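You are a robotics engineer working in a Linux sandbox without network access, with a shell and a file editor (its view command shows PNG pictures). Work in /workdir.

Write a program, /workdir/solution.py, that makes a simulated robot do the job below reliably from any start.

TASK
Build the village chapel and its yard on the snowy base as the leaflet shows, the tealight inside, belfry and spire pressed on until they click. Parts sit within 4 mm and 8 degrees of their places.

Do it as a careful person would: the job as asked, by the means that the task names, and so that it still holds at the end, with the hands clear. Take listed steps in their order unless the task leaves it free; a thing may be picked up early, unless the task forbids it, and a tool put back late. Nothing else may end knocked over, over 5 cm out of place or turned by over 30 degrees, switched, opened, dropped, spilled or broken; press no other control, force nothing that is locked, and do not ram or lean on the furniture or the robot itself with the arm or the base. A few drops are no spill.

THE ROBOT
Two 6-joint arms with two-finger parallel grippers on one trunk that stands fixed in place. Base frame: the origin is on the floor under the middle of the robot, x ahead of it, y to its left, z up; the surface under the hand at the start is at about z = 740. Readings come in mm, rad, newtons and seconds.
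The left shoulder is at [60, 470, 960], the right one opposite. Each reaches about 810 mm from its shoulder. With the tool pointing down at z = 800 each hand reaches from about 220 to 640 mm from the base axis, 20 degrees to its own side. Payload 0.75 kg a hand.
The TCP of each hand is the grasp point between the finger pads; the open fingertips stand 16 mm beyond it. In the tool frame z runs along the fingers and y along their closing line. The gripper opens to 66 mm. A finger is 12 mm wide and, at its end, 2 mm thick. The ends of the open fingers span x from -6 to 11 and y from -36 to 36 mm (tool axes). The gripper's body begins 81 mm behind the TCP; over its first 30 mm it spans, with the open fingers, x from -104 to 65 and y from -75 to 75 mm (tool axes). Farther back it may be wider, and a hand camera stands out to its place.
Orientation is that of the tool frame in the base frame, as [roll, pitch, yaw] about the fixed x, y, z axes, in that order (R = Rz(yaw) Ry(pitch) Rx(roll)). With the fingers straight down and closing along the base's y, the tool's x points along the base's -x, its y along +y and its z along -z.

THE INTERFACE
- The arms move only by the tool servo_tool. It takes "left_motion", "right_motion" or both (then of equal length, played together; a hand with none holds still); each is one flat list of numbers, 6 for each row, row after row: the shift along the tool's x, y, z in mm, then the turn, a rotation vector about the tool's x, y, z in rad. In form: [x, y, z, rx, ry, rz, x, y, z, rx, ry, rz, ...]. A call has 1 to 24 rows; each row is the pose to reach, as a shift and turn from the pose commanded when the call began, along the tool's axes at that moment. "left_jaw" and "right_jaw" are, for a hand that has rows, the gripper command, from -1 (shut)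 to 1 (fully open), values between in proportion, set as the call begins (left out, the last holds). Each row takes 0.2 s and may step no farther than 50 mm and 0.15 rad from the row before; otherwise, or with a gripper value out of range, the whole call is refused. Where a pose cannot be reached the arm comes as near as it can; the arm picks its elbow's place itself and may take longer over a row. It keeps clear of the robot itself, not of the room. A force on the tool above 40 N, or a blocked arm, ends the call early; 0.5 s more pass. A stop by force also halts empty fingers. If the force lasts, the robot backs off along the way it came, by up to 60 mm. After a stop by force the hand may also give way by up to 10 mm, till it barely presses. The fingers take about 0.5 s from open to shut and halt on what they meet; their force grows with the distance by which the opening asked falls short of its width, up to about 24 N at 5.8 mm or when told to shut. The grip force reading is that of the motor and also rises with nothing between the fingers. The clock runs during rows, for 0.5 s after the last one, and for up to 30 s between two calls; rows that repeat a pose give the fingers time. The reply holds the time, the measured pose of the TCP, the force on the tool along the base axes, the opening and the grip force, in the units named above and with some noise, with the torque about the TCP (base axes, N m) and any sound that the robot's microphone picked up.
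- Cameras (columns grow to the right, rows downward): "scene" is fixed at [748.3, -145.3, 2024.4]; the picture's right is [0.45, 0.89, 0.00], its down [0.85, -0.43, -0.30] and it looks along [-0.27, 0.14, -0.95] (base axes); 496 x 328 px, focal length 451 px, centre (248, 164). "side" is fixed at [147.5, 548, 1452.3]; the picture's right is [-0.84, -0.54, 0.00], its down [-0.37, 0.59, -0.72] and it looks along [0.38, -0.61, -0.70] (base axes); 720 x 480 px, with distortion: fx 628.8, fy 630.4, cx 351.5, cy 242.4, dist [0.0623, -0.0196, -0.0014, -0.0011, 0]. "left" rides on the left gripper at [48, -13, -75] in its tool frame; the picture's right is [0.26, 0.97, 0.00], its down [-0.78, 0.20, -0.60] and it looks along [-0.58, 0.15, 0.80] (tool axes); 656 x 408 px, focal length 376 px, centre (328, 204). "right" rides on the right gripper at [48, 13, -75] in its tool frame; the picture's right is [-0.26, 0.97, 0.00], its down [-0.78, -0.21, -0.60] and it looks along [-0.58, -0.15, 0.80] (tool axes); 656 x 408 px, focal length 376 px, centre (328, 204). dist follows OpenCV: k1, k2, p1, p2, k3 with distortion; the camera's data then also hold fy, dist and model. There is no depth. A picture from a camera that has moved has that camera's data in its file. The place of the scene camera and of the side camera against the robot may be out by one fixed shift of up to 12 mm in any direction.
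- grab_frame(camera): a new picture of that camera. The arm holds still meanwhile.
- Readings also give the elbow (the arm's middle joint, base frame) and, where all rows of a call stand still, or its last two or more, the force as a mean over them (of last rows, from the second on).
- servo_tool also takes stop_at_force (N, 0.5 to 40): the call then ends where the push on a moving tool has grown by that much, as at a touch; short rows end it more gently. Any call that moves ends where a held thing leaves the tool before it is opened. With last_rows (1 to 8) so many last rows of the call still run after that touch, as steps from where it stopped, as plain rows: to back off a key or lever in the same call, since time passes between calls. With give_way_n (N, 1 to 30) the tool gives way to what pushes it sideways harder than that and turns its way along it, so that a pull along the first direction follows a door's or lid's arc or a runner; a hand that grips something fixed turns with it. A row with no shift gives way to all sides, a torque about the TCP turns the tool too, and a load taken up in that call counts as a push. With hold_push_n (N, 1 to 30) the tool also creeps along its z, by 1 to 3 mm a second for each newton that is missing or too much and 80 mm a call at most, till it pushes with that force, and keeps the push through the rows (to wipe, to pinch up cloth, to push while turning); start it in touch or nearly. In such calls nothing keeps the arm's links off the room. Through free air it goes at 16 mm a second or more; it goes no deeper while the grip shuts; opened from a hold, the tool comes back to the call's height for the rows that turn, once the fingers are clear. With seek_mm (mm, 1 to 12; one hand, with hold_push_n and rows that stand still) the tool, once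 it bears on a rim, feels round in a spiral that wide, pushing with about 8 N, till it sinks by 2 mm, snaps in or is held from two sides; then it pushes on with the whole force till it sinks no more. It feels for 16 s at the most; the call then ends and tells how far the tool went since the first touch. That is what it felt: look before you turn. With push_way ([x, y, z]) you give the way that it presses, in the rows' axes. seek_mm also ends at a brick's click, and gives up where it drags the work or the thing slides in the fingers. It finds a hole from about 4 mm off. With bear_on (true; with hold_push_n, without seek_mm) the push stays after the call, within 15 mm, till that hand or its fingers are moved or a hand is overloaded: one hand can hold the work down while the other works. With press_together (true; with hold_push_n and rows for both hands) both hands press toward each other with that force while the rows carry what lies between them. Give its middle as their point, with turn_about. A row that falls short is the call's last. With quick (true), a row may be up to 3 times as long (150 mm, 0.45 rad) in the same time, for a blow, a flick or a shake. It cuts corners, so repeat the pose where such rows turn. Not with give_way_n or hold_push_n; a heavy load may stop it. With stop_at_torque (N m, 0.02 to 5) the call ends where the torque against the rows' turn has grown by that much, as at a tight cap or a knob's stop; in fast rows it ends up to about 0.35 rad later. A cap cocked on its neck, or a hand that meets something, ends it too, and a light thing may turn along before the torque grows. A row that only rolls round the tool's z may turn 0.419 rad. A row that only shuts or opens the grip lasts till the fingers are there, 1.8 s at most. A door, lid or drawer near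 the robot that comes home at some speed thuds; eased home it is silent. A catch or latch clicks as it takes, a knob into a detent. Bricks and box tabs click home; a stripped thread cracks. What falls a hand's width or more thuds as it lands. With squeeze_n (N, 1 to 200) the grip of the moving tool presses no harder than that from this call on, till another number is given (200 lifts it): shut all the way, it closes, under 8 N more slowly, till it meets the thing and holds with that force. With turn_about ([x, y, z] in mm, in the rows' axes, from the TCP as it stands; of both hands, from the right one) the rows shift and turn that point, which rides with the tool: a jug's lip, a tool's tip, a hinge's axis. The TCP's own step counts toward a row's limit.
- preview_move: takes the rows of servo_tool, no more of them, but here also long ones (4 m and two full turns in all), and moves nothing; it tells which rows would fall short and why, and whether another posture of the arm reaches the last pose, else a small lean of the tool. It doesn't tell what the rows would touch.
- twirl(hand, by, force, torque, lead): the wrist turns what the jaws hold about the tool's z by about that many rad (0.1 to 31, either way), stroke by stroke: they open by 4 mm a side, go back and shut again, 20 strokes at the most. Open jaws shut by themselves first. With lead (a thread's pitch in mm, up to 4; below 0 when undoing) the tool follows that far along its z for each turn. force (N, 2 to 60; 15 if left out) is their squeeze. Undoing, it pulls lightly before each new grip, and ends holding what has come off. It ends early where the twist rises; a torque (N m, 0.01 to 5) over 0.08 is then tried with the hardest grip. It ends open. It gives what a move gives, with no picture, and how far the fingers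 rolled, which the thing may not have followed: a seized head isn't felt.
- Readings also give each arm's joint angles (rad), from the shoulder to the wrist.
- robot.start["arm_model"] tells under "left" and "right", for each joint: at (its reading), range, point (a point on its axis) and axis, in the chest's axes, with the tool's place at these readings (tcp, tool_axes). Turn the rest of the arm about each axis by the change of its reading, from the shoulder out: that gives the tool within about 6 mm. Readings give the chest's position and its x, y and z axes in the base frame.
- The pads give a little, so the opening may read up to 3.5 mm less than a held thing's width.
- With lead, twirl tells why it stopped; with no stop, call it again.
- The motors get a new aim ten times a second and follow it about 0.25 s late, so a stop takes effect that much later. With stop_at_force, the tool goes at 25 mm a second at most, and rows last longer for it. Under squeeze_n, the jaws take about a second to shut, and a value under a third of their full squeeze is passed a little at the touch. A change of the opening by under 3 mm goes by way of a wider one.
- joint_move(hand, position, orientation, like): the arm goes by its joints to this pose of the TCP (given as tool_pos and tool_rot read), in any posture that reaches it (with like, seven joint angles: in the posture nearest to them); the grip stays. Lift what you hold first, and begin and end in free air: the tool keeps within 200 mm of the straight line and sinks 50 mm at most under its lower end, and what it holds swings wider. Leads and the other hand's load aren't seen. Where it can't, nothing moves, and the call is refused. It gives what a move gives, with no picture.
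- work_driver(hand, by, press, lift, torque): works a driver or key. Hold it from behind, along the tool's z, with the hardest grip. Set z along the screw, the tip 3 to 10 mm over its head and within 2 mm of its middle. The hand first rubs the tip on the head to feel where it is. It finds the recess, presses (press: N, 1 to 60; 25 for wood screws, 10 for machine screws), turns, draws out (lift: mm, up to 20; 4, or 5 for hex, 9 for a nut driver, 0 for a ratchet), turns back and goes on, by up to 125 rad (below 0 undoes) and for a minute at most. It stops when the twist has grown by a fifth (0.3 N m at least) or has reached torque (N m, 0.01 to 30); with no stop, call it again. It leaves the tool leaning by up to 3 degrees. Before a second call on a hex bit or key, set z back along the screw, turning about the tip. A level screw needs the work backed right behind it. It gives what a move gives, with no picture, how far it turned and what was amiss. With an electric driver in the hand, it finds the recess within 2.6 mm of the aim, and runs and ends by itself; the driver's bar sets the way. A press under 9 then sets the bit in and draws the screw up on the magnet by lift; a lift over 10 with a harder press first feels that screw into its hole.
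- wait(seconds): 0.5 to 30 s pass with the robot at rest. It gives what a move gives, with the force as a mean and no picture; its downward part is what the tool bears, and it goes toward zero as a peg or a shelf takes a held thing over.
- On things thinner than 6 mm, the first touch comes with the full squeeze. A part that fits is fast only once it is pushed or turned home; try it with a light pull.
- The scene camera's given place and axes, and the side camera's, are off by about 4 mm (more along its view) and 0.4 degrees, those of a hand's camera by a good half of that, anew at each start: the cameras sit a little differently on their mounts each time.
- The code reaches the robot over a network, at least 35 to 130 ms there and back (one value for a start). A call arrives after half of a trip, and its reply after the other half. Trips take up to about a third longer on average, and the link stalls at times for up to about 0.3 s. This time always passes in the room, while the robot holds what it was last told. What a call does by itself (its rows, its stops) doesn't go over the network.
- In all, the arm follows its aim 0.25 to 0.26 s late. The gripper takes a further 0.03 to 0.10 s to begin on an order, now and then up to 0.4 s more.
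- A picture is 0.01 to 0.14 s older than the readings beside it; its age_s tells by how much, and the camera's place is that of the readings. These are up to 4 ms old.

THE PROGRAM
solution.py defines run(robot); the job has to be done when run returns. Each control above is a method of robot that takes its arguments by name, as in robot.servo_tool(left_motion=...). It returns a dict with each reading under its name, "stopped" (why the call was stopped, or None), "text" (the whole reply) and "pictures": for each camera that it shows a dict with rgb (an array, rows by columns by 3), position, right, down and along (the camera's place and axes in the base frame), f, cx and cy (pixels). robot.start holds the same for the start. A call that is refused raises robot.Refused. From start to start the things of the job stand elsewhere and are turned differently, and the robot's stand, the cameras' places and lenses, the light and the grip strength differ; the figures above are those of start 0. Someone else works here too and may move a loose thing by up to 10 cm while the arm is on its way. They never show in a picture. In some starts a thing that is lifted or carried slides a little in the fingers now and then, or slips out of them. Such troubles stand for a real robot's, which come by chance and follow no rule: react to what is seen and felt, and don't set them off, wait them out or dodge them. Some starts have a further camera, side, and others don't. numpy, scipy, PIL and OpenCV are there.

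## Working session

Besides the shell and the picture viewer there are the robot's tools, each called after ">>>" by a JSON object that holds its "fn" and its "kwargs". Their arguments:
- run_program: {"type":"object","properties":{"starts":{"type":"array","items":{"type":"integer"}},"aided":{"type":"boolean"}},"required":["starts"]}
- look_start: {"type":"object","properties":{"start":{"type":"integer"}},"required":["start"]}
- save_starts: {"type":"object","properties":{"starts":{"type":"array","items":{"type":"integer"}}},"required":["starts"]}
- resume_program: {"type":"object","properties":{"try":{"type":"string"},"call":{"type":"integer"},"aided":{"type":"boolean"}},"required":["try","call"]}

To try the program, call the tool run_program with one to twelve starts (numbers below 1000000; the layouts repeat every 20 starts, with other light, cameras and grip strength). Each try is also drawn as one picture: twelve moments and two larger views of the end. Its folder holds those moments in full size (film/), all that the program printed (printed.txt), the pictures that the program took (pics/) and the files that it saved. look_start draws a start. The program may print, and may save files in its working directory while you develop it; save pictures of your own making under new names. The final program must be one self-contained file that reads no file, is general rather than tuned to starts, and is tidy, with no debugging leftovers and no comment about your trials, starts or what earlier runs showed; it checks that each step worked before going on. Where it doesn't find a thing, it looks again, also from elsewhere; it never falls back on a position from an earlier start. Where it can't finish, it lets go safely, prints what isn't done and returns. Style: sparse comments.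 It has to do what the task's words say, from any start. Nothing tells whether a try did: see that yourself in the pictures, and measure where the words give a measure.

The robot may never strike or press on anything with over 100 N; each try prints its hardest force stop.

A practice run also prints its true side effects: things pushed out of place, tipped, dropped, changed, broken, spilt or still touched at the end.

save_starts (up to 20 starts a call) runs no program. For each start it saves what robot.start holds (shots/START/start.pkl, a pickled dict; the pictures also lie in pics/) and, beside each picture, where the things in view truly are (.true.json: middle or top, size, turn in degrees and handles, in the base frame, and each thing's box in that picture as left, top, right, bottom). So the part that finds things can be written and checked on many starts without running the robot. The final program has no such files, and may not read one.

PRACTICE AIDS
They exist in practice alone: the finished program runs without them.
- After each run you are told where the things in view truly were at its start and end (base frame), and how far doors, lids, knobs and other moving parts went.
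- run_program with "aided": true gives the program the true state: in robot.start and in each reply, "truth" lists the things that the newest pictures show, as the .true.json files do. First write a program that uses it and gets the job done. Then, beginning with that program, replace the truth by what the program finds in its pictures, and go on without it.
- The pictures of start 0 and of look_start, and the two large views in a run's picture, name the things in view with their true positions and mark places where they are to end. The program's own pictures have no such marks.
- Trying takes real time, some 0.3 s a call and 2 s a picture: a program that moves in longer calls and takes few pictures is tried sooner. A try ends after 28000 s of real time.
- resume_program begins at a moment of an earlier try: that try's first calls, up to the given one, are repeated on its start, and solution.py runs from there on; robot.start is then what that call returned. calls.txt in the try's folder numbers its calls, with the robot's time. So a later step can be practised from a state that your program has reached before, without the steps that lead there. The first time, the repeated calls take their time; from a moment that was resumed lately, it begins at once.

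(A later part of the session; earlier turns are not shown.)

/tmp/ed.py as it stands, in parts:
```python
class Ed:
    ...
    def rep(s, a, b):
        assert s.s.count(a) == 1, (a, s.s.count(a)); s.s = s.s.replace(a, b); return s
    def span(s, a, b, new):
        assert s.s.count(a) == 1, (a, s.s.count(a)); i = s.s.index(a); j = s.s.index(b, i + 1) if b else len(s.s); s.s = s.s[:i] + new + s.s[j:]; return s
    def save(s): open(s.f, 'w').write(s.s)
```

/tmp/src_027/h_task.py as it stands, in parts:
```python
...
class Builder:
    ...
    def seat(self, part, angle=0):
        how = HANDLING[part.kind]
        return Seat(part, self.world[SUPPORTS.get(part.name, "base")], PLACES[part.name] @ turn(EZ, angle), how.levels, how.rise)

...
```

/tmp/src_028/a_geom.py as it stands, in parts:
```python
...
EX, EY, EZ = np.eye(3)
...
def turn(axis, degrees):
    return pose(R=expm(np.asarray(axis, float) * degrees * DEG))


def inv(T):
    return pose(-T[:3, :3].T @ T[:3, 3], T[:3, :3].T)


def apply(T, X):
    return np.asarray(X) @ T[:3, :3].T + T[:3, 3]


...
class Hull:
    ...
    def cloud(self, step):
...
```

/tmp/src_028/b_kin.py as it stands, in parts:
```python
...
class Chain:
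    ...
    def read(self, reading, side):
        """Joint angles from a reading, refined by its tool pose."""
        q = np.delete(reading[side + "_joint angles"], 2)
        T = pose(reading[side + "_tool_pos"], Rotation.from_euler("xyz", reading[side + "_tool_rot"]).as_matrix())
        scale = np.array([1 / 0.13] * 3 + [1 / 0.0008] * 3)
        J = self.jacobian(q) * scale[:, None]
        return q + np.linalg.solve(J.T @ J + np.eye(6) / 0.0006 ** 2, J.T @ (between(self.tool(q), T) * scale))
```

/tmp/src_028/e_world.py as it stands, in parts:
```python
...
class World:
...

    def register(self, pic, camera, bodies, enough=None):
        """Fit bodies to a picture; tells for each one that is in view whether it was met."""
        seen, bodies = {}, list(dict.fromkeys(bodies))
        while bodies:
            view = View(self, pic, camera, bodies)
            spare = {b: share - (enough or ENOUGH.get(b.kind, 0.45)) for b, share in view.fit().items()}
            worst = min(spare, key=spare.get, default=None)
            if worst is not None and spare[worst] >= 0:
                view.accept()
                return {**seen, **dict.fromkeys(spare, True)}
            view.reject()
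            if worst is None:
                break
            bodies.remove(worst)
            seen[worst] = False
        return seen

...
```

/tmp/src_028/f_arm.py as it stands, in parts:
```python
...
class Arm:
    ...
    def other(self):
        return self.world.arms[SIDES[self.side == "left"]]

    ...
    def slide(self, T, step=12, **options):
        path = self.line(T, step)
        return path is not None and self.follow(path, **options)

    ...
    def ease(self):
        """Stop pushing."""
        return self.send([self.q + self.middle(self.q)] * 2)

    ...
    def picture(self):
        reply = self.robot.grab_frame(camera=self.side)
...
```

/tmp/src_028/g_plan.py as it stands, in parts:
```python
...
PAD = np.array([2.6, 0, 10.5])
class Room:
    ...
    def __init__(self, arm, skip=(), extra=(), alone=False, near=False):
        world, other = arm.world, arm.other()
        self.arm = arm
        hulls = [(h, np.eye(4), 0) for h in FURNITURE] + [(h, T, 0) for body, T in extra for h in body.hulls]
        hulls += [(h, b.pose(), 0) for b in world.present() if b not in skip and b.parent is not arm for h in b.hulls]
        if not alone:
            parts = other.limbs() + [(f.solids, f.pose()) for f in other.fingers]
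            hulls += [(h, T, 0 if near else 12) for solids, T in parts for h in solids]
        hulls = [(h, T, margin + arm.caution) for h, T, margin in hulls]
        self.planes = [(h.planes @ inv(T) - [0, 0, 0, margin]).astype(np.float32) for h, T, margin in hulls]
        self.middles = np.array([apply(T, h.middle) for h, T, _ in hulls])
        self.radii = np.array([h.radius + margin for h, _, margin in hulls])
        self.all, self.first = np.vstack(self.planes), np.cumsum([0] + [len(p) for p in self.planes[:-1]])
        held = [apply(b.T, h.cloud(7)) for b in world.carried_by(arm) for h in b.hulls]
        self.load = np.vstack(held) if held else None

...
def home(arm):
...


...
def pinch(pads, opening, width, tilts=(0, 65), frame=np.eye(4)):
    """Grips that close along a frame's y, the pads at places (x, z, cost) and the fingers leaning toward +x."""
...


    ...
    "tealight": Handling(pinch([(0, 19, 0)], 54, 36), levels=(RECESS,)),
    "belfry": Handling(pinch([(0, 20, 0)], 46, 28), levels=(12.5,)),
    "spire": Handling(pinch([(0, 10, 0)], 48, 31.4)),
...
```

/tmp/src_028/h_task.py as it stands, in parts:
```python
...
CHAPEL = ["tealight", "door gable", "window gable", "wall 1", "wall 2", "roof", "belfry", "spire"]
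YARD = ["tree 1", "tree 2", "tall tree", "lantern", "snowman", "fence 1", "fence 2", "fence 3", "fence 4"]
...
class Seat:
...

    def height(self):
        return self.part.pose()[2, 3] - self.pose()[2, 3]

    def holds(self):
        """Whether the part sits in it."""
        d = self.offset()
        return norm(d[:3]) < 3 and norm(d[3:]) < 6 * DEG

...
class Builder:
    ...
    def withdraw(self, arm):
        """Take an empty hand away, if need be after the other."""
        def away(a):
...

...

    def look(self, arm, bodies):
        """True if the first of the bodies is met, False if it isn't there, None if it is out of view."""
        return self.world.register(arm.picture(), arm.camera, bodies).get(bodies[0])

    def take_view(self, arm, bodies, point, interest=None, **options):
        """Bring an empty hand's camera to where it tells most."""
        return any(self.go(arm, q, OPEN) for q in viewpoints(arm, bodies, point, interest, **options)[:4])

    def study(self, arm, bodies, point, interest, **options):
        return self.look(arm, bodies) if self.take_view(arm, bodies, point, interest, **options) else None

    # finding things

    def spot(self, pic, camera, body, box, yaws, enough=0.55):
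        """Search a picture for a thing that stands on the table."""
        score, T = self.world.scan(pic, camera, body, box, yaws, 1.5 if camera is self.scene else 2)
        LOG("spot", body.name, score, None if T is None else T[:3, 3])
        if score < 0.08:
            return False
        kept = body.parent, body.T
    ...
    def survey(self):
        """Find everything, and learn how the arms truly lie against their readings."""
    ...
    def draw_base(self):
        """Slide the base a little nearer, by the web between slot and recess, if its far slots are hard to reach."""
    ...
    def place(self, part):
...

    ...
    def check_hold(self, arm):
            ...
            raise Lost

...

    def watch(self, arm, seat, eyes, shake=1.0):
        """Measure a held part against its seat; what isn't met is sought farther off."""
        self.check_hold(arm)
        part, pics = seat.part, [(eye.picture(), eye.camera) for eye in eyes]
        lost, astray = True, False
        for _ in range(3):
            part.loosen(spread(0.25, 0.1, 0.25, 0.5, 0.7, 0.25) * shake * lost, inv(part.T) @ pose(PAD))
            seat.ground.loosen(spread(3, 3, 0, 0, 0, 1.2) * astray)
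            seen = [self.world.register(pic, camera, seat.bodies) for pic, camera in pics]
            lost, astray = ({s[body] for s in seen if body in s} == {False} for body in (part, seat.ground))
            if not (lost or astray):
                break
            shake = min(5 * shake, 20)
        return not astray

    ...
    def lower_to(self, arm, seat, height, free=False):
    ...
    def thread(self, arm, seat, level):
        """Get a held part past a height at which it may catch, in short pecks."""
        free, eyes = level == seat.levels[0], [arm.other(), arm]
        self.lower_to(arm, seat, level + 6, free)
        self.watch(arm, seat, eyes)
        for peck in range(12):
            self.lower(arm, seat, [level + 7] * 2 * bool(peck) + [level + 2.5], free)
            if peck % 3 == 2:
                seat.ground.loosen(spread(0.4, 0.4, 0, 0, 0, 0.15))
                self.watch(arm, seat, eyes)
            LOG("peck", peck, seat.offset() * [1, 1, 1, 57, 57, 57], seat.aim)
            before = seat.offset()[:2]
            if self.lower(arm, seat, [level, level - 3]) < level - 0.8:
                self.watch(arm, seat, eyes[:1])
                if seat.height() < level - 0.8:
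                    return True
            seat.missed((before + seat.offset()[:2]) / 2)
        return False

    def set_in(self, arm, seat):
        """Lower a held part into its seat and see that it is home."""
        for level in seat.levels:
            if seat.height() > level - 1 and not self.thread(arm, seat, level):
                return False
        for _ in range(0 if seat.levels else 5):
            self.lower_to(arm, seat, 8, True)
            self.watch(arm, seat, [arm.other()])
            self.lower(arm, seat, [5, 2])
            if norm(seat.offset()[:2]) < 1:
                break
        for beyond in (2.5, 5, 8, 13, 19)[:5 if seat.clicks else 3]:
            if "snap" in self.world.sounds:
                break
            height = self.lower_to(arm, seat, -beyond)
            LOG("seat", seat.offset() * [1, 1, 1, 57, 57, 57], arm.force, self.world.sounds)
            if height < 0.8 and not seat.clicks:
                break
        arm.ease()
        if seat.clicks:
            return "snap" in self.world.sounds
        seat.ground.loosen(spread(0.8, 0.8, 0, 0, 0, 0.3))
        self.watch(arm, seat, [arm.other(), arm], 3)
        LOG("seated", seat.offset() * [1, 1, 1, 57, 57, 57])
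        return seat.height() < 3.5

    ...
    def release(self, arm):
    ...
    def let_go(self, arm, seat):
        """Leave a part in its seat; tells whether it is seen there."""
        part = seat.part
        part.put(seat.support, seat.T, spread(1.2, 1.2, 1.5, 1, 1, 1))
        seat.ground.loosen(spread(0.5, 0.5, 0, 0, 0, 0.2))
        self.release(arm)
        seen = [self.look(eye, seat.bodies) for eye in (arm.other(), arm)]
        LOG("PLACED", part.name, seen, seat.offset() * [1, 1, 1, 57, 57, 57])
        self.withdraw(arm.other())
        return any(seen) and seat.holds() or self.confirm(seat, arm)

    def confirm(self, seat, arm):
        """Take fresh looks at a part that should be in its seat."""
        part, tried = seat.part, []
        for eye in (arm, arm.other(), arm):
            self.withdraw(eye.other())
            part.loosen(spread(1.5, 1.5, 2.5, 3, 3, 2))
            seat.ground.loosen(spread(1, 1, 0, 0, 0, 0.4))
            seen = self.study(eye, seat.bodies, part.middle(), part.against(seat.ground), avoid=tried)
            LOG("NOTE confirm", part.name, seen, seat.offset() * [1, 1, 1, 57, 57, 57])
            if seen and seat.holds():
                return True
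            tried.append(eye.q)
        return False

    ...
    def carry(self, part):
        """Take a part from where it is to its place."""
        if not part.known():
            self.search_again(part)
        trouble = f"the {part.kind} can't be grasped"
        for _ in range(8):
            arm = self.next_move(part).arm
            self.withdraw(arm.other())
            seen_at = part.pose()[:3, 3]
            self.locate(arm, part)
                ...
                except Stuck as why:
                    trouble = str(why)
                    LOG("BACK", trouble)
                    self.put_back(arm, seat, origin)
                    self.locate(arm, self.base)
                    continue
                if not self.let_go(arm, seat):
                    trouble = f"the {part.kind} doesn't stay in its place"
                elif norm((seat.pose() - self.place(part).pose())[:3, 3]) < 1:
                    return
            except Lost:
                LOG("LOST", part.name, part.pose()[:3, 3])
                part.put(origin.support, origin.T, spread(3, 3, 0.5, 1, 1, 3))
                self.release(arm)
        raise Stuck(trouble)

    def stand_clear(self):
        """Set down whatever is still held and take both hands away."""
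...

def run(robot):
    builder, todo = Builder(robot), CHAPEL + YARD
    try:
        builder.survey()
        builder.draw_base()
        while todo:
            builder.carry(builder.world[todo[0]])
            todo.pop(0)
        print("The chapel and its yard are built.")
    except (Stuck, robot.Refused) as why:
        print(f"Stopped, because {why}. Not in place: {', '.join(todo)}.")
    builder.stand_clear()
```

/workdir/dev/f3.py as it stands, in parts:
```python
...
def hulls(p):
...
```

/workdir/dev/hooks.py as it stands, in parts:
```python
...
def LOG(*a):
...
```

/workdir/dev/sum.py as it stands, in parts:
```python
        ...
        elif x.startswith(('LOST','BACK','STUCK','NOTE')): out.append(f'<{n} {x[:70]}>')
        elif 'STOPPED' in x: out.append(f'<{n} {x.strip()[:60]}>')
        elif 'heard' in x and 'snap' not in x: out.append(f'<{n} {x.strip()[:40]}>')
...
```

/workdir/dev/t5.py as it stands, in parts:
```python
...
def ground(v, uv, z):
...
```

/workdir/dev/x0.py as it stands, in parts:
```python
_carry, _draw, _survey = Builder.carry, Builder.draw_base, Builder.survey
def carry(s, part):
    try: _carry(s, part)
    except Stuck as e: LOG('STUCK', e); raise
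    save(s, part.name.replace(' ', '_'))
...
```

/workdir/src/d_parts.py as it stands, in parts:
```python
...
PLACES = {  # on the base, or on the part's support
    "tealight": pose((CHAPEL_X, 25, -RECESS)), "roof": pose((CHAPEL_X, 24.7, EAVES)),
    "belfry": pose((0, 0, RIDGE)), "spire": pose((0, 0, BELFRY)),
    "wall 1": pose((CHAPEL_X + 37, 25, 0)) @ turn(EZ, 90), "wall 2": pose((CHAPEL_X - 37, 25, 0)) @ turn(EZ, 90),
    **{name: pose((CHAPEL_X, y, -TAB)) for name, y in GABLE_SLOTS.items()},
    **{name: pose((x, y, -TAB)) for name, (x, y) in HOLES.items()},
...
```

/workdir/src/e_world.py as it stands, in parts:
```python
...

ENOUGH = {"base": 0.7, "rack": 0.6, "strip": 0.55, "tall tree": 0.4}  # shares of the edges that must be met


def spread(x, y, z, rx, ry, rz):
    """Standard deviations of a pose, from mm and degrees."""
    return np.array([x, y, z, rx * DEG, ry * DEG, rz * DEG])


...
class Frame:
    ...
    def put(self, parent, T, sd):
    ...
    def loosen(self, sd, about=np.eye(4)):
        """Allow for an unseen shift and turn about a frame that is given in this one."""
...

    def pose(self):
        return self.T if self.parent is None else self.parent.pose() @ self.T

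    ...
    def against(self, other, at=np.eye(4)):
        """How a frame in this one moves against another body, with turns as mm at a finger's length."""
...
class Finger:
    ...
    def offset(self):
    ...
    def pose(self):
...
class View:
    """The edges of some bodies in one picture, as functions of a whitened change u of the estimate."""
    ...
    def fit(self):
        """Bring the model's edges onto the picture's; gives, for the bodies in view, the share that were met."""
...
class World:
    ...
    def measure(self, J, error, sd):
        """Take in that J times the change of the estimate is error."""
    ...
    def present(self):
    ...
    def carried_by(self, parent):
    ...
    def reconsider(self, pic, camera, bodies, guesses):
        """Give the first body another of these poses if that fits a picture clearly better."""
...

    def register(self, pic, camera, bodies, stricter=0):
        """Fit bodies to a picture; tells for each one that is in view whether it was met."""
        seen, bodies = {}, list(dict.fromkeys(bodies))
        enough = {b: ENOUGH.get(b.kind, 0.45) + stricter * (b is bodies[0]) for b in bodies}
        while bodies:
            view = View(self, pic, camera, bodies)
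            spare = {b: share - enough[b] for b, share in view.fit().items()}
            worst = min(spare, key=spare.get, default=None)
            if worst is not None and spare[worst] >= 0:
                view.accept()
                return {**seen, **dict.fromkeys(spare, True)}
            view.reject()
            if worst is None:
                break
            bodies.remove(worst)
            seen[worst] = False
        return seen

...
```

```bash
cd /workdir && python - <<'EOF'
exec(open('dev/ed.py').read())
e=Ed('src/e_world.py')
e.span('''    def register(self, pic''','''            worst = min(spare''','''    def register(self, pic, camera, bodies, enough=None):
        """Fit bodies to a picture; tells for each one that is in view whether it was met."""
        seen, bodies = {}, list(dict.fromkeys(bodies))
        least = {b: enough if enough and b is bodies[0] else needed(b) for b in bodies}
        while bodies:
            view = View(self, pic, camera, bodies)
            spare = {b: share - least[b] for b, share in view.fit().items()}
''')
e.span('ENOUGH = {','def spread','''def needed(body):
    """The share of a body's edges that a picture must show."""
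    return {"base": 0.7, "rack": 0.6, "strip": 0.55, "tall tree": 0.4}.get(body.kind, 0.45)


''')
e.save()
e=Ed('src/h_task.py')
e.span('''    def height(self):''','''    def holds''','''    def height(self):
        """How far the part's foot is over the seat; if it leans much, its higher end."""
        T, box = self.part.pose(), self.part.hulls[0].box
        return max(T[2, 3], apply(T, box[box[:, 2] < 1])[:, 2].max() - 1.2) - self.pose()[2, 3]

''')
e.span('''    def look(self, arm, bodies):''','''    def take_view''','''    def look(self, arm, bodies, strictly=False):
        """True if the first of the bodies is met, False if it isn't there, None if it is out of view."""
        return self.world.register(arm.picture(), arm.camera, bodies, needed(bodies[0]) + 0.16 * strictly).get(bodies[0])

''')
e.span('''    def study(self''','''    # finding things''','''    def study(self, arm, bodies, point, interest, strictly=False, **options):
        return self.look(arm, bodies, strictly) if self.take_view(arm, bodies, point, interest, **options) else None

''')
e.span('''    def watch(self''','''        lost, astray = True''','''    def watch(self, arm, seat, eyes, shake=1.0, pivoted=False):
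        """Measure a held part against its seat; what isn't met is sought farther off."""
        self.check_hold(arm)
        part, pics = seat.part, [(eye.picture(), eye.camera) for eye in eyes]
        if pivoted:
            part.loosen(spread(0.4, 0, 0.4, 0, 1.8, 0), inv(part.T) @ pose(PAD))
            guesses = [pose(PAD) @ turn(EY, angle) @ pose(-PAD) @ part.T for angle in (-11, -5, 5, 11)]
            self.world.reconsider(*pics[0], seat.bodies, guesses)
''')
e.rep('''                seat.ground.loosen(spread(0.4, 0.4, 0, 0, 0, 0.15))
                self.watch(arm, seat, eyes)''','''                seat.ground.loosen(spread(0.4, 0.4, 0, 0, 0, 0.15))
                self.watch(arm, seat, eyes, pivoted=True)''')
e.rep('''                self.watch(arm, seat, eyes[:1])
''','''                self.watch(arm, seat, eyes[:1], pivoted=True)
''')
e.span('''    def set_in(self''','''        for level in seat.levels:''','''    def press(self, arm, seat):
        """Push a part home in small steps, making up for the arm's give to the side."""
        start = seat.offset()[:2]
        for beyond in (2.5, 5, 7.5, 10, 13, 17)[:6 if seat.clicks else 3]:
            if "snap" in self.world.sounds:
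                break
            height = self.lower_to(arm, seat, -beyond)
            LOG("seat", seat.offset() * [1, 1, 1, 57, 57, 57], arm.force, self.world.sounds)
            if height < 0.8 and not seat.clicks:
                break
            seat.aim = np.clip(seat.aim - 0.7 * (seat.offset()[:2] - start), -4, 4)
        arm.ease()

    def square_roof(self, arm, seat):
        """Pressing may slide the roof along its ridge: slide it back by the part that has clicked onto it."""
        roof = self.world["roof"]
        for last in (False, False, False, True):
            roof.loosen(spread(0.2, 2.5, 0, 0, 0, 0.2))
            self.world.measure(seat.part.against(seat.support)[:2], -seat.offset()[:2], [0.5, 0.5])
            self.look(arm.other(), [roof, seat.part, self.base])
            off = (roof.T - PLACES["roof"])[1, 3]
            LOG("ROOF", off)
            if abs(off) < 1.5 or last:
                return
            arm.slide(pose(-off * self.base.pose()[:3, 1]) @ arm.pose(), free=False)
            arm.ease()

    def set_in(self, arm, seat):
        """Lower a held part into its seat and see that it is home."""
''')
e.span('''        for beyond in (2.5, 5, 8, 13, 19)''','''        seat.ground.loosen(spread(0.8''','''        self.press(arm, seat)
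        if seat.clicks:
            return "snap" in self.world.sounds
''')
e.rep('''self.watch(arm, seat, [arm.other(), arm], 3)''','''self.watch(arm, seat, [arm.other(), arm], 3, pivoted=True)''')
e.span('''        part = seat.part
        part.put(seat.support''','''        LOG("PLACED"''','''        part = seat.part
        if seat.clicks:
            self.square_roof(arm, seat)
            self.world["roof"].loosen(spread(0.2, 1, 0, 0, 0, 0.2))
        part.put(seat.support, seat.T, spread(1.2, 1.2, 1.5, 1, 1, 1) * (0.3 if seat.clicks else 1))
        seat.ground.loosen(spread(0.5, 0.5, 0, 0, 0, 0.2))
        self.release(arm)
        seen = [self.look(eye, seat.bodies, True) for eye in (arm.other(), arm)]
''')
e.rep('''return any(seen) and seat.holds() or self.confirm(seat, arm)''','''return seat.clicks or any(seen) and seat.holds() or self.confirm(seat, arm)''')
e.rep('''part.against(seat.ground), avoid=tried)
            LOG("NOTE''','''part.against(seat.ground), True, avoid=tried)
            LOG("NOTE''')
e.save()
EOF
grep -n "ENOUGH" src/*.py dev/*.py; dev/mk.sh dev/x0.py; python dev/t1.py 2>&1 | head -4
```

```text
545 fence 0.782608695652174 0.8648648648648649 64 69 [-2.46  0.07  1.24  0.1   4.98 -0.04]
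550 fence 0.5396825396825397 0.8813559322033898 58 54 [-5.5  -0.13  3.14 -0.31 11.03 -0.04]
554 fence 0.6146788990825688 0.6774193548387096 104 119 [ 0.03 -0.31  9.67 -0.04  0.04 -0.04]
555 fence 0.5 0.5882352941176471 85 80 [-0.28  0.28  2.86  0.34  5.93  0.  ]
```

```bash
cd /workdir && grep -l "left the tool" runs/*/log.txt; for f in $(grep -l "left the tool" runs/*/log.txt); do echo $f; grep -B7 -A3 "STOPPED.*left the tool" $f | cut -c1-200 | head -14; done; cat dev/slides.py; python dev/slides.py 02 2>&1 | tail -22
```

```text
runs/023_start14/log.txt
runs/023_start18/log.txt
runs/023_start14/log.txt
[465 662s]   view 465_0 right tree 2:68/83 strip:43/44 |u| 0.4 moved [-0.12 -0.25  0.06  0.09 -0.03  0.02]
[466 663s]   move right True at [349.  -64.1 809.8] miss [-1.03 -1.96 -0.95] dq [-2. -5. 14.  3. -9. -5.] F [1.3 1.  0.9] gap 39.8
[467 664s]   move right True at [349.5 -63.1 806.9] miss [-0.56 -1.   -0.84] dq [-1.  1.  2.  3.  2. -5.] F [-3.5 -4.2  0.4] gap 39.8
[468 665s]   move right True at [350.1 -61.7 799.8] miss [0.04 0.4  0.99] dq [-0. -4.  3.  2. -5. -4.] F [0.7 0.9 1.1] gap 39.8
[469 665s]   view 469_0 right tree 2:68/86 |u| 0.2 moved [-0.05  0.02  0.03 -0.04  0.05  0.  ]
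[471 668s]   move right True at [349.8 -61.6 813.1] miss [ 0.24  0.66 -0.6 ] dq [  0.   7. -11.  -0.  10.  -1.] F [-0.9 -0.6 -3.3] gap 21.7
[472 669s]   move right True at [349.4 -61.4 835.1] miss [-0.48  0.2   0.04] dq [ 1. -0. -0.  1.  1.  1.] F [-1.1 -0.6 -3.1] gap 21.7
[473 672s]   STOPPED stopped in row 15 (right hand): the held thing left the tool; the commanded pose is now the measured one
[473 672s]   text ['heard: thud', 'stopped in row 15 (right hand): the held thing left the tool; the commanded pose is now the measured one'] {'heard': 'thud'}
[473 672s]   move right False at [413.8 -63.5 886. ] miss [-98.1   31.43  47.28] dq [  161.  -273.   357.     9.   -71. -1692.] F [ 4.2  5.2 -0.4] gap 0.0
[474 673s] LOST tree 2 [409.16 -64.45 832.59]
runs/023_start18/log.txt
[340 483s]   move left True at [355.6  31.6 811.7] miss [-0.28 -0.68  0.49] dq [ 0.  1. -3.  1.  5. -2.] F [ 0.8 -0.9  1.4] gap 40.0
[341 484s]   move left True at [356.   32.3 808.4] miss [0.11 0.02 0.2 ] dq [ 0. -2.  3.  3. -5.  1.] F [ 1.4 -0.7  1.7] gap 40.0
[342 484s]   move left True at [356.3  31.7 801. ] miss [ 0.43 -0.56  1.82] dq [ 0. -4.  1.  4. -3. -2.] F [-2.8  2.4  1. ] gap 40.0
[343 485s]   view 343_0 left tree 1:53/70 |u| 0.2 moved [-0.04  0.05 -0.02 -0.01 -0.   -0.  ]
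[344 486s]   move left True at [356.4  32.4 800.2] miss [0.49 0.07 0.95] dq [ 0. -3.  1. -3. -3.  2.] F [-3.2  3.9  0.5] gap 40.0
[346 488s]   move left True at [357.   31.6 816.5] miss [0.36 0.04 1.61] dq [ 0. -4. -0. -6.  1.  3.] F [ 0.2  0.4 -2.7] gap 22.1
[347 489s]   move left True at [356.6  32.5 839.3] miss [-0.37  0.91  0.81] dq [ 1. -4.  3. -7. -0.  6.] F [-0.3 -0.3 -2.9] gap 22.1
[348 492s]   STOPPED stopped in row 6 (left hand): the held thing left the tool; the commanded pose is now the measured one
[348 492s]   text ['heard: thud', 'stopped in row 6 (left hand): the held thing left the tool; the commanded pose is now the measured one'] {'heard': 'thud'}
[348 492s]   move left False at [431.6  42.6 938.2] miss [-137.22  -33.62   98.53] dq [ 180. -526.  659.   52. -207.   70.] F [ 1.1 -2.   1.1] gap 0.2
[349 492s] LOST tree 1 [427.49  38.07 881.49]
"""for each carry: change of the part's pose in the hand between the lift and the last view before release"""
exec(open('dev/env.py').read())
b = Builder(Fake(start(0)))
for d in sorted(sum((glob.glob(f'runs/{a}*') for a in sys.argv[1:]),[]), key=lambda d:(d[:8],int(d.split('start')[1]))):
    rec = {}
    for f in sorted(glob.glob(d + '/v/*_0.pkl')):
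        s = pickle.load(open(f, 'rb'))['state']
        for x in s['frames']:
            if 'name' in x and x['name'] != 'camera' and x['parent'] is not None and 'q' in s['frames'][x['parent']]:
                rec.setdefault(x['name'], []).append((int(f[-10:-6]), x['T']))
    out = []
    for name, L in rec.items():
        T0 = L[0][1]; T1 = L[min(3, len(L) - 1)][1]
        pad = apply(inv(T0), PAD); dp = apply(T1, pad) - PAD; dr = logm(T1[:3, :3] @ T0[:3, :3].T) / DEG
        if norm(dp) > 2.0 or norm(dr) > 3: out.append(f'{name}@{L[0][0]} {dp.round(1)} {dr.round(0)}')
    print(d[5:], ' | '.join(out))
025_start14 tall tree@507 [-0.9  1.  -0.7] [-2.  4.  0.]
026_start10 
027_start20 door gable@92 [ 0.6 -0.9 -2.4] [-0.  0.  1.] | window gable@126 [ 6.9 -0.6  4.2] [-0. 13.  0.] | wall 1@157 [ 0.1 -1.  -1. ] [0. 5. 0.] | fence 1@595 [ 2.9  0.7 -2.6] [-0.  1.  0.] | fence 2@628 [ 0.1  0.1 -0.2] [-2. -3.  1.] | fence 4@720 [2.1 0.4 6.3] [-2. -5. -0.]
027_start21 tall tree@434 [-0.5  0.8 -2.3] [-1.  5.  0.] | fence 1@548 [ 0.2  1.  -1.9] [ 0. -0.  0.] | fence 2@581 [ 0.3 -0.4 -3. ] [ 0. -0.  0.]
027_start22 door gable@86 [ 0.3  0.4 -2.9] [ 0.  0. -1.] | tall tree@412 [-0.8 -0.  -2.1] [1. 2. 0.] | lantern@477 [-3.7  1.1 -2.8] [ 0.  0. -0.] | fence 4@642 [0.5 0.4 9.4] [-0. -6. -1.]
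027_start23 belfry@284 [ 0.8 -1.8 -1.1] [-0. -0.  0.] | lantern@466 [-0.7 -0.3 -3.2] [-1. -1.  0.]
027_start24 tealight@38 [-0.9 -0.4  2.2] [-0.  0. -0.] | spire@339 [ 0.1 -0.3 -2.4] [2. 1. 1.]
027_start25 
027_start26 fence 1@594 [ 0.4  0.3 -2.4] [ 0. -0.  0.] | fence 2@627 [ 0.5  0.1 -2. ] [ 1.  0. -0.]
027_start30 snowman@452 [-1.   1.6 -1. ] [ 2.  2. -0.] | fence 1@486 [2.7 0.4 2.6] [ 0. -3.  1.]
027_start34 tree 1@393 [ 2.  -0.1 -2.2] [-0.  0. -0.] | tall tree@463 [ 1.6 -0.9 -1.8] [2. 1. 0.]
027_start36 window gable@108 [-2.5  2.9 -1.6] [-0.  0.  1.] | belfry@260 [ 0.5 -2.  -2.4] [-0.  0. -0.] | tree 1@329 [ 1.2 -0.4 -1.7] [-1. -3.  0.] | tall tree@397 [ 0.9 -0.7 -4. ] [1. 0. 0.]
027_start37 door gable@90 [-0.1  0.6 -2.5] [-0.  0.  0.] | wall 1@155 [ 9.  -0.1  8.4] [0. 1. 0.] | belfry@336 [ 1.2 -0.9  1.5] [ 0. -1. -0.]
027_start38 window gable@155 [-0.1  0.9 -2.1] [-0. -0. -0.]
028_start29 
028_start33 
028_start44 
028_start45 
028_start50 door gable@72 [ 0.8 -0.1 -2.1] [-0.  0. -0.] | lantern@452 [-2.8 -0.1 -4. ] [ 4. -0. -1.]
028_start54 window gable@121 [ 0.5 -0.6  1.2] [-0.  4. -0.] | roof@272 [ 0.5 -0.1  1.2] [-1.  5. -0.] | lantern@476 [-2.8 -0.1 -4.8] [ 0. -1. -0.]
028_start56 
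028_start58 lantern@462 [-3.4  0.1 -6.5] [-1. -1.  0.] | snowman@495 [-4.5 -0.1 -7. ] [-0.  0.  1.]
```

```bash
cd /workdir && python - <<'EOF'
exec(open('dev/ed.py').read())
e=Ed('src/e_world.py')
e.rep('''    def pose(self):
        return self.T if self.parent is None''','''    def root(self):
        """The arm that bears this, if any."""
        return self.parent.root() if isinstance(self.parent, Frame) else self.parent

    def pose(self):
        return self.T if self.parent is None''')
e.save()
e=Ed('src/g_plan.py')
e.rep('b.parent is not arm for h','b.root() is not arm for h')
e.rep('''[apply(b.T, h.cloud(7)) for b in world.carried_by(arm) for h in b.hulls]''','''[apply(inv(arm.pose()) @ b.pose(), h.cloud(7)) for b in world.present() if b.root() is arm for h in b.hulls]''')
e.rep('pinch([(0, 20, 0)], 46, 28)','pinch([(0, 17, 0)], 46, 28)')
e.save()
e=Ed('src/h_task.py')
e.rep('''        """Take a part from where it is to its place."""''','''        """Take a part from where it is to its place; gives the seat."""''')
e.rep('''[:3, 3]) < 1:
                    return
''','''[:3, 3]) < 1:
                    return seat
''')
e.span('''def run(robot):''',None,'''def run(robot):
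    builder, todo, seats = Builder(robot), CHAPEL + YARD, {}
    try:
        builder.survey()
        builder.draw_base()
        for name in CHAPEL + YARD:
            seats[name] = builder.carry(builder.world[name])
            todo.remove(name)
        for name in ["roof"] + YARD:
            if not builder.confirm(seats[name]):
                todo.append(name)
                builder.carry(builder.world[name])
                todo.remove(name)
        print("The chapel and its yard are built.")
    except (Stuck, robot.Refused) as why:
        print(f"Stopped, because {why}. Not in place: {', '.join(todo)}.")
    builder.stand_clear()
''')
e.rep('or self.confirm(seat, arm)','or self.confirm(seat)')
e.span('''    def confirm(self''','''            self.withdraw(eye.other())''','''    def confirm(self, seat):
        """Take fresh looks at a part that should be in its seat."""
        part, tried = seat.part, []
        arm = self.left if seat.pose()[1, 3] > self.base.pose()[1, 3] else self.right
        for eye in (arm, arm.other(), arm):
''')
e.rep('LOG("NOTE confirm",','LOG("confirm" if seen and seat.holds() else "NOTE confirm",')
e.save()
e=Ed('dev/x0.py')
e.rep('try: _carry(s, part)','try: seat = _carry(s, part)').rep("""'_'))
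""","""'_')); return seat
""").save()
e=Ed('dev/sum.py')
e.rep("elif 'STOPPED' in x","elif 'NOTE pivot' in x: out.append(f'<{n} pivot {x[7:34]}>')\n        elif x.startswith('ROOF') and abs(float(x[5:]))>1.5: out.append(f'<{x}>')\n        elif 'STOPPED' in x").save()
EOF
dev/mk.sh dev/x0.py; df -h /workdir | tail -1; du -sh runs
```

```text
/dev/vda        252G   11G   71G  14% /
9.2G	runs
```

>>> {"fn": "run_program", "kwargs": {"starts": [29,56,61,62,63,64,67,68]}}

```text
start 29: the program ran to its end; ended at 1090 s after 719 calls; force stops 0; side effects: none; picture: runs/029_start29/film.png
truly, at the start (base frame, mm): snowy base middle [493.0, -25.0, 750.0], turned -81.0 degrees; battery tealight middle [330.0, -208.0, 761.0], turned -95.0 degrees; door gable middle [566.0, 219.0, 804.0], turned -89.0 degrees; window gable middle [605.0, 220.0, 804.0], turned -89.0 degrees; chapel wall middle [488.0, 217.0, 778.0], turned -89.0 degrees; chapel wall middle [527.0, 218.0, 778.0], turned -89.0 degrees; snowy roof middle [573.0, -248.0, 784.0], turned -90.0 degrees; picket fence middle [332.0, 214.0, 766.0], turned -89.0 degrees; picket fence middle [371.0, 215.0, 766.0], turned -89.0 degrees; picket fence middle [410.0, 216.0, 766.0], turned -89.0 degrees; picket fence middle [449.0, 217.0, 766.0], turned -89.0 degrees; snowman middle [288.0, 100.0, 776.0], turned -88.0 degrees; brush tree middle [290.0, 40.0, 781.0], turned -88.0 degrees; brush tree middle [292.0, -20.0, 781.0], turned -88.0 degrees; street lantern middle [294.0, -80.0, 790.0], turned -88.0 degrees; tall brush tree middle [296.0, -140.0, 796.0], turned -88.0 degrees
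truly, at the end (base frame, mm): snowy base middle [472.0, -12.0, 750.0], turned -79.0 degrees; battery tealight middle [493.0, 12.0, 770.0], turned -175.0 degrees; door gable middle [457.0, 6.0, 807.0], turned -79.0 degrees; window gable middle [530.0, 20.0, 807.0], turned -79.0 degrees; chapel wall middle [501.0, -24.0, 792.0], turned 11.0 degrees; chapel wall middle [486.0, 49.0, 792.0], turned 11.0 degrees; snowy roof middle [495.0, 13.0, 850.0], turned -79.0 degrees; picket fence middle [452.0, -131.0, 769.0], turned -170.0 degrees; picket fence middle [400.0, -67.0, 769.0], turned -79.0 degrees; picket fence middle [378.0, 43.0, 769.0], turned -79.0 degrees; picket fence middle [409.0, 91.0, 769.0], turned -169.0 degrees; snowman middle [443.0, -68.0, 779.0], turned -79.0 degrees; brush tree middle [516.0, 104.0, 784.0], turned 176.0 degrees; brush tree middle [506.0, -103.0, 784.0], turned 146.0 degrees; street lantern middle [414.0, 50.0, 793.0], turned -4.0 degrees; tall brush tree middle [554.0, -77.0, 799.0], turned 56.0 degrees
The chapel and its yard are built.

start 56: the program ran to its end; ended at 1038 s after 669 calls; force stops 0; side effects: none; picture: runs/029_start56/film.png
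truly, at the start (base frame, mm): snowy base middle [474.0, -24.0, 750.0], turned -94.0 degrees; battery tealight middle [308.0, -284.0, 761.0], turned -86.0 degrees; door gable middle [581.0, 200.0, 804.0], turned -86.0 degrees; window gable middle [620.0, 202.0, 804.0], turned -86.0 degrees; chapel wall middle [503.0, 195.0, 778.0], turned -86.0 degrees; chapel wall middle [542.0, 197.0, 778.0], turned -86.0 degrees; snowy roof middle [594.0, -242.0, 784.0], turned -85.0 degrees; picket fence middle [347.0, 184.0, 766.0], turned -86.0 degrees; picket fence middle [386.0, 187.0, 766.0], turned -86.0 degrees; picket fence middle [425.0, 189.0, 766.0], turned -86.0 degrees; picket fence middle [464.0, 192.0, 766.0], turned -86.0 degrees; snowman middle [310.0, 84.0, 776.0], turned -87.0 degrees; brush tree middle [314.0, 24.0, 781.0], turned -87.0 degrees; brush tree middle [317.0, -36.0, 781.0], turned -87.0 degrees; street lantern middle [321.0, -96.0, 790.0], turned -87.0 degrees; tall brush tree middle [324.0, -156.0, 796.0], turned -87.0 degrees
truly, at the end (base frame, mm): snowy base middle [474.0, -24.0, 750.0], turned -94.0 degrees; battery tealight middle [502.0, -4.0, 770.0], turned -137.0 degrees; door gable middle [465.0, -3.0, 807.0], turned -94.0 degrees; window gable middle [538.0, -7.0, 807.0], turned -94.0 degrees; chapel wall middle [499.0, -42.0, 792.0], turned -3.0 degrees; chapel wall middle [504.0, 32.0, 792.0], turned -3.0 degrees; snowy roof middle [503.0, -5.0, 850.0], turned -93.0 degrees; picket fence middle [426.0, -134.0, 769.0], turned 176.0 degrees; picket fence middle [390.0, -59.0, 769.0], turned -94.0 degrees; picket fence middle [397.0, 53.0, 769.0], turned -94.0 degrees; picket fence middle [440.0, 92.0, 769.0], turned -3.0 degrees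; snowman middle [431.0, -71.0, 779.0], turned -94.0 degrees; brush tree middle [546.0, 78.0, 784.0], turned 176.0 degrees; brush tree middle [484.0, -121.0, 784.0], turned 130.0 degrees; street lantern middle [433.0, 51.0, 793.0], turned -20.0 degrees; tall brush tree middle [537.0, -108.0, 799.0], turned 131.0 degrees
The chapel and its yard are built.

start 61: the program ran to its end; ended at 1127 s after 781 calls; force stops 0; side effects: none; picture: runs/029_start61/film.png
truly, at the start (base frame, mm): snowy base middle [502.0, -30.0, 750.0], turned -84.0 degrees; battery tealight middle [329.0, -262.0, 761.0], turned -78.0 degrees; door gable middle [531.0, 197.0, 804.0], turned -86.0 degrees; window gable middle [570.0, 200.0, 804.0], turned -86.0 degrees; chapel wall middle [453.0, 193.0, 778.0], turned -86.0 degrees; chapel wall middle [492.0, 195.0, 778.0], turned -86.0 degrees; snowy roof middle [592.0, -250.0, 784.0], turned -90.0 degrees; picket fence middle [297.0, 183.0, 766.0], turned -86.0 degrees; picket fence middle [336.0, 185.0, 766.0], turned -86.0 degrees; picket fence middle [375.0, 188.0, 766.0], turned -86.0 degrees; picket fence middle [414.0, 190.0, 766.0], turned -86.0 degrees; snowman middle [330.0, 68.0, 776.0], turned -90.0 degrees; brush tree middle [331.0, 8.0, 781.0], turned -90.0 degrees; brush tree middle [331.0, -52.0, 781.0], turned -90.0 degrees; street lantern middle [331.0, -112.0, 790.0], turned -90.0 degrees; tall brush tree middle [331.0, -172.0, 796.0], turned -90.0 degrees
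truly, at the end (base frame, mm): snowy base middle [489.0, -12.0, 750.0], turned -85.0 degrees; battery tealight middle [511.0, 11.0, 770.0], turned -162.0 degrees; door gable middle [475.0, 7.0, 807.0], turned -85.0 degrees; window gable middle [550.0, 14.0, 807.0], turned -85.0 degrees; chapel wall middle [516.0, -26.0, 792.0], turned 5.0 degrees; chapel wall middle [509.0, 48.0, 792.0], turned 5.0 degrees; snowy roof middle [514.0, 11.0, 850.0], turned -85.0 degrees; picket fence middle [456.0, -128.0, 769.0], turned -175.0 degrees; picket fence middle [411.0, -58.0, 769.0], turned -85.0 degrees; picket fence middle [401.0, 53.0, 769.0], turned -85.0 degrees; picket fence middle [438.0, 97.0, 769.0], turned 5.0 degrees; snowman middle [453.0, -65.0, 779.0], turned -85.0 degrees; brush tree middle [545.0, 100.0, 784.0], turned 66.0 degrees; brush tree middle [513.0, -106.0, 784.0], turned 140.0 degrees; street lantern middle [437.0, 56.0, 793.0], turned 4.0 degrees; tall brush tree middle [564.0, -85.0, 799.0], turned -161.0 degrees
The chapel and its yard are built.

start 62: the program ran to its end; ended at 1027 s after 668 calls; force stops 0; side effects: none; picture: runs/029_start62/film.png
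truly, at the start (base frame, mm): snowy base middle [489.0, -20.0, 750.0], turned -101.0 degrees; battery tealight middle [331.0, -274.0, 761.0], turned -85.0 degrees; door gable middle [548.0, 204.0, 804.0], turned -90.0 degrees; window gable middle [587.0, 205.0, 804.0], turned -90.0 degrees; chapel wall middle [470.0, 204.0, 778.0], turned -90.0 degrees; chapel wall middle [509.0, 204.0, 778.0], turned -90.0 degrees; snowy roof middle [573.0, -248.0, 784.0], turned -90.0 degrees; picket fence middle [314.0, 203.0, 766.0], turned -90.0 degrees; picket fence middle [353.0, 203.0, 766.0], turned -90.0 degrees; picket fence middle [392.0, 203.0, 766.0], turned -90.0 degrees; picket fence middle [431.0, 204.0, 766.0], turned -90.0 degrees; snowman middle [326.0, 87.0, 776.0], turned -96.0 degrees; brush tree middle [320.0, 27.0, 781.0], turned -96.0 degrees; brush tree middle [314.0, -33.0, 781.0], turned -96.0 degrees; street lantern middle [308.0, -92.0, 790.0], turned -96.0 degrees; tall brush tree middle [302.0, -152.0, 796.0], turned -96.0 degrees
truly, at the end (base frame, mm): snowy base middle [467.0, -2.0, 750.0], turned -102.0 degrees; battery tealight middle [495.0, 13.0, 770.0], turned 159.0 degrees; door gable middle [459.0, 19.0, 807.0], turned -102.0 degrees; window gable middle [532.0, 5.0, 807.0], turned -102.0 degrees; chapel wall middle [488.0, -24.0, 792.0], turned 169.0 degrees; chapel wall middle [503.0, 48.0, 792.0], turned -11.0 degrees; snowy roof middle [497.0, 12.0, 850.0], turned -101.0 degrees; picket fence middle [403.0, -104.0, 769.0], turned 169.0 degrees; picket fence middle [378.0, -26.0, 769.0], turned 78.0 degrees; picket fence middle [401.0, 84.0, 769.0], turned 78.0 degrees; picket fence middle [448.0, 116.0, 769.0], turned -11.0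 degrees; snowman middle [418.0, -43.0, 779.0], turned -102.0 degrees; brush tree middle [552.0, 88.0, 784.0], turned -102.0 degrees; brush tree middle [463.0, -100.0, 784.0], turned 78.0 degrees; street lantern middle [436.0, 78.0, 793.0], turned -26.0 degrees; tall brush tree middle [518.0, -94.0, 799.0], turned -116.0 degrees
The chapel and its yard are built.

start 63: the program ran to its end; ended at 1063 s after 677 calls; force stops 0; side effects: none; picture: runs/029_start63/film.png
truly, at the start (base frame, mm): snowy base middle [541.0, -17.0, 750.0], turned -93.0 degrees; battery tealight middle [307.0, -264.0, 761.0], turned -118.0 degrees; door gable middle [550.0, 202.0, 804.0], turned -92.0 degrees; window gable middle [589.0, 200.0, 804.0], turned -92.0 degrees; chapel wall middle [472.0, 204.0, 778.0], turned -92.0 degrees; chapel wall middle [511.0, 203.0, 778.0], turned -92.0 degrees; snowy roof middle [600.0, -245.0, 784.0], turned -86.0 degrees; picket fence middle [316.0, 209.0, 766.0], turned -92.0 degrees; picket fence middle [355.0, 208.0, 766.0], turned -92.0 degrees; picket fence middle [394.0, 206.0, 766.0], turned -92.0 degrees; picket fence middle [433.0, 205.0, 766.0], turned -92.0 degrees; snowman middle [382.0, 91.0, 776.0], turned -109.0 degrees; brush tree middle [363.0, 34.0, 781.0], turned -109.0 degrees; brush tree middle [343.0, -22.0, 781.0], turned -109.0 degrees; street lantern middle [323.0, -79.0, 790.0], turned -109.0 degrees; tall brush tree middle [303.0, -136.0, 796.0], turned -109.0 degrees
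truly, at the end (base frame, mm): snowy base middle [511.0, 7.0, 750.0], turned -93.0 degrees; battery tealight middle [538.0, 27.0, 770.0], turned 163.0 degrees; door gable middle [500.0, 27.0, 807.0], turned -93.0 degrees; window gable middle [574.0, 24.0, 807.0], turned -93.0 degrees; chapel wall middle [535.0, -12.0, 792.0], turned -3.0 degrees; chapel wall middle [539.0, 62.0, 792.0], turned -3.0 degrees; snowy roof middle [538.0, 25.0, 849.0], turned -93.0 degrees; picket fence middle [462.0, -103.0, 769.0], turned 177.0 degrees; picket fence middle [427.0, -28.0, 769.0], turned -94.0 degrees; picket fence middle [433.0, 84.0, 769.0], turned 87.0 degrees; picket fence middle [475.0, 122.0, 769.0], turned 177.0 degrees; snowman middle [468.0, -41.0, 779.0], turned -93.0 degrees; brush tree middle [581.0, 109.0, 784.0], turned -169.0 degrees; brush tree middle [521.0, -90.0, 784.0], turned -168.0 degrees; street lantern middle [469.0, 81.0, 793.0], turned -18.0 degrees; tall brush tree middle [574.0, -76.0, 799.0], turned -78.0 degrees
The chapel and its yard are built.

start 64: the program ran to its end; ended at 1128 s after 717 calls; force stops 0; side effects: none; picture: runs/029_start64/film.png
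truly, at the start (base frame, mm): snowy base middle [490.0, -18.0, 750.0], turned -84.0 degrees; battery tealight middle [368.0, -278.0, 761.0], turned -90.0 degrees; door gable middle [583.0, 211.0, 804.0], turned -86.0 degrees; window gable middle [621.0, 213.0, 804.0], turned -86.0 degrees; chapel wall middle [505.0, 206.0, 778.0], turned -86.0 degrees; chapel wall middle [544.0, 208.0, 778.0], turned -86.0 degrees; snowy roof middle [573.0, -248.0, 784.0], turned -90.0 degrees; picket fence middle [349.0, 196.0, 766.0], turned -86.0 degrees; picket fence middle [388.0, 198.0, 766.0], turned -86.0 degrees; picket fence middle [427.0, 201.0, 766.0], turned -86.0 degrees; picket fence middle [466.0, 203.0, 766.0], turned -86.0 degrees; snowman middle [316.0, 71.0, 776.0], turned -84.0 degrees; brush tree middle [322.0, 11.0, 781.0], turned -84.0 degrees; brush tree middle [328.0, -49.0, 781.0], turned -84.0 degrees; street lantern middle [334.0, -108.0, 790.0], turned -84.0 degrees; tall brush tree middle [340.0, -168.0, 796.0], turned -84.0 degrees
truly, at the end (base frame, mm): snowy base middle [491.0, -19.0, 750.0], turned -84.0 degrees; battery tealight middle [514.0, 4.0, 770.0], turned -23.0 degrees; door gable middle [477.0, -1.0, 807.0], turned -84.0 degrees; window gable middle [551.0, 7.0, 807.0], turned -84.0 degrees; chapel wall middle [519.0, -34.0, 792.0], turned 7.0 degrees; chapel wall middle [511.0, 40.0, 792.0], turned 7.0 degrees; snowy roof middle [515.0, 3.0, 849.0], turned -83.0 degrees; picket fence middle [462.0, -136.0, 769.0], turned -173.0 degrees; picket fence middle [414.0, -68.0, 769.0], turned -84.0 degrees; picket fence middle [402.0, 43.0, 769.0], turned -84.0 degrees; picket fence middle [437.0, 88.0, 769.0], turned 6.0 degrees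; snowman middle [457.0, -73.0, 779.0], turned -84.0 degrees; brush tree middle [545.0, 93.0, 784.0], turned -174.0 degrees; brush tree middle [517.0, -113.0, 784.0], turned 126.0 degrees; street lantern middle [438.0, 47.0, 793.0], turned -10.0 degrees; tall brush tree middle [567.0, -92.0, 799.0], turned -174.0 degrees
The chapel and its yard are built.

start 67: the program ran to its end; ended at 1063 s after 711 calls; force stops 0; side effects: none; picture: runs/029_start67/film.png
truly, at the start (base frame, mm): snowy base middle [532.0, -24.0, 750.0], turned -92.0 degrees; battery tealight middle [301.0, -204.0, 761.0], turned -63.0 degrees; door gable middle [544.0, 199.0, 804.0], turned -90.0 degrees; window gable middle [583.0, 199.0, 804.0], turned -90.0 degrees; chapel wall middle [466.0, 199.0, 778.0], turned -90.0 degrees; chapel wall middle [505.0, 199.0, 778.0], turned -90.0 degrees; snowy roof middle [581.0, -237.0, 784.0], turned -87.0 degrees; picket fence middle [310.0, 200.0, 766.0], turned -90.0 degrees; picket fence middle [349.0, 200.0, 766.0], turned -90.0 degrees; picket fence middle [388.0, 200.0, 766.0], turned -90.0 degrees; picket fence middle [427.0, 199.0, 766.0], turned -90.0 degrees; snowman middle [385.0, 27.0, 776.0], turned -91.0 degrees; brush tree middle [384.0, -33.0, 781.0], turned -91.0 degrees; brush tree middle [383.0, -93.0, 781.0], turned -91.0 degrees; street lantern middle [382.0, -153.0, 790.0], turned -91.0 degrees; tall brush tree middle [382.0, -213.0, 796.0], turned -91.0 degrees
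truly, at the end (base frame, mm): snowy base middle [510.0, -11.0, 750.0], turned -90.0 degrees; battery tealight middle [535.0, 9.0, 770.0], turned 88.0 degrees; door gable middle [498.0, 9.0, 807.0], turned -90.0 degrees; window gable middle [572.0, 9.0, 807.0], turned -90.0 degrees; chapel wall middle [536.0, -28.0, 792.0], turned 0.0 degrees; chapel wall middle [535.0, 46.0, 792.0], turned 0.0 degrees; snowy roof middle [537.0, 9.0, 850.0], turned -90.0 degrees; picket fence middle [468.0, -124.0, 769.0], turned 180.0 degrees; picket fence middle [427.0, -51.0, 769.0], turned 90.0 degrees; picket fence middle [428.0, 61.0, 769.0], turned 90.0 degrees; picket fence middle [468.0, 102.0, 769.0], turned 0.0 degrees; snowman middle [469.0, -61.0, 779.0], turned -90.0 degrees; brush tree middle [575.0, 95.0, 784.0], turned -180.0 degrees; brush tree middle [526.0, -107.0, 784.0], turned 0.0 degrees; street lantern middle [464.0, 61.0, 793.0], turned -16.0 degrees; tall brush tree middle [578.0, -91.0, 799.0], turned 180.0 degrees
The chapel and its yard are built.

start 68: the program ran to its end; ended at 1051 s after 673 calls; force stops 0; side effects: none; picture: runs/029_start68/film.png
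truly, at the start (base frame, mm): snowy base middle [474.0, -25.0, 750.0], turned -86.0 degrees; battery tealight middle [384.0, -282.0, 761.0], turned -99.0 degrees; door gable middle [528.0, 209.0, 804.0], turned -85.0 degrees; window gable middle [567.0, 212.0, 804.0], turned -85.0 degrees; chapel wall middle [450.0, 203.0, 778.0], turned -85.0 degrees; chapel wall middle [489.0, 206.0, 778.0], turned -85.0 degrees; snowy roof middle [573.0, -248.0, 784.0], turned -90.0 degrees; picket fence middle [295.0, 190.0, 766.0], turned -85.0 degrees; picket fence middle [334.0, 193.0, 766.0], turned -85.0 degrees; picket fence middle [373.0, 196.0, 766.0], turned -85.0 degrees; picket fence middle [412.0, 199.0, 766.0], turned -85.0 degrees; snowman middle [304.0, 63.0, 776.0], turned -91.0 degrees; brush tree middle [303.0, 3.0, 781.0], turned -91.0 degrees; brush tree middle [302.0, -57.0, 781.0], turned -91.0 degrees; street lantern middle [301.0, -117.0, 790.0], turned -91.0 degrees; tall brush tree middle [300.0, -177.0, 796.0], turned -91.0 degrees
truly, at the end (base frame, mm): snowy base middle [476.0, -24.0, 750.0], turned -86.0 degrees; battery tealight middle [500.0, -2.0, 770.0], turned 115.0 degrees; door gable middle [463.0, -5.0, 807.0], turned -86.0 degrees; window gable middle [537.0, 0.0, 807.0], turned -86.0 degrees; chapel wall middle [503.0, -40.0, 792.0], turned 4.0 degrees; chapel wall middle [498.0, 34.0, 792.0], turned 4.0 degrees; snowy roof middle [501.0, -2.0, 849.0], turned -86.0 degrees; picket fence middle [442.0, -140.0, 769.0], turned -176.0 degrees; picket fence middle [397.0, -70.0, 769.0], turned -86.0 degrees; picket fence middle [389.0, 42.0, 769.0], turned -86.0 degrees; picket fence middle [427.0, 85.0, 769.0], turned 4.0 degrees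; snowman middle [440.0, -77.0, 779.0], turned -86.0 degrees; brush tree middle [534.0, 86.0, 784.0], turned 64.0 degrees; brush tree middle [499.0, -119.0, 784.0], turned 154.0 degrees; street lantern middle [426.0, 44.0, 793.0], turned 4.0 degrees; tall brush tree middle [550.0, -99.0, 799.0], turned -162.0 degrees
The chapel and its yard are built.
```

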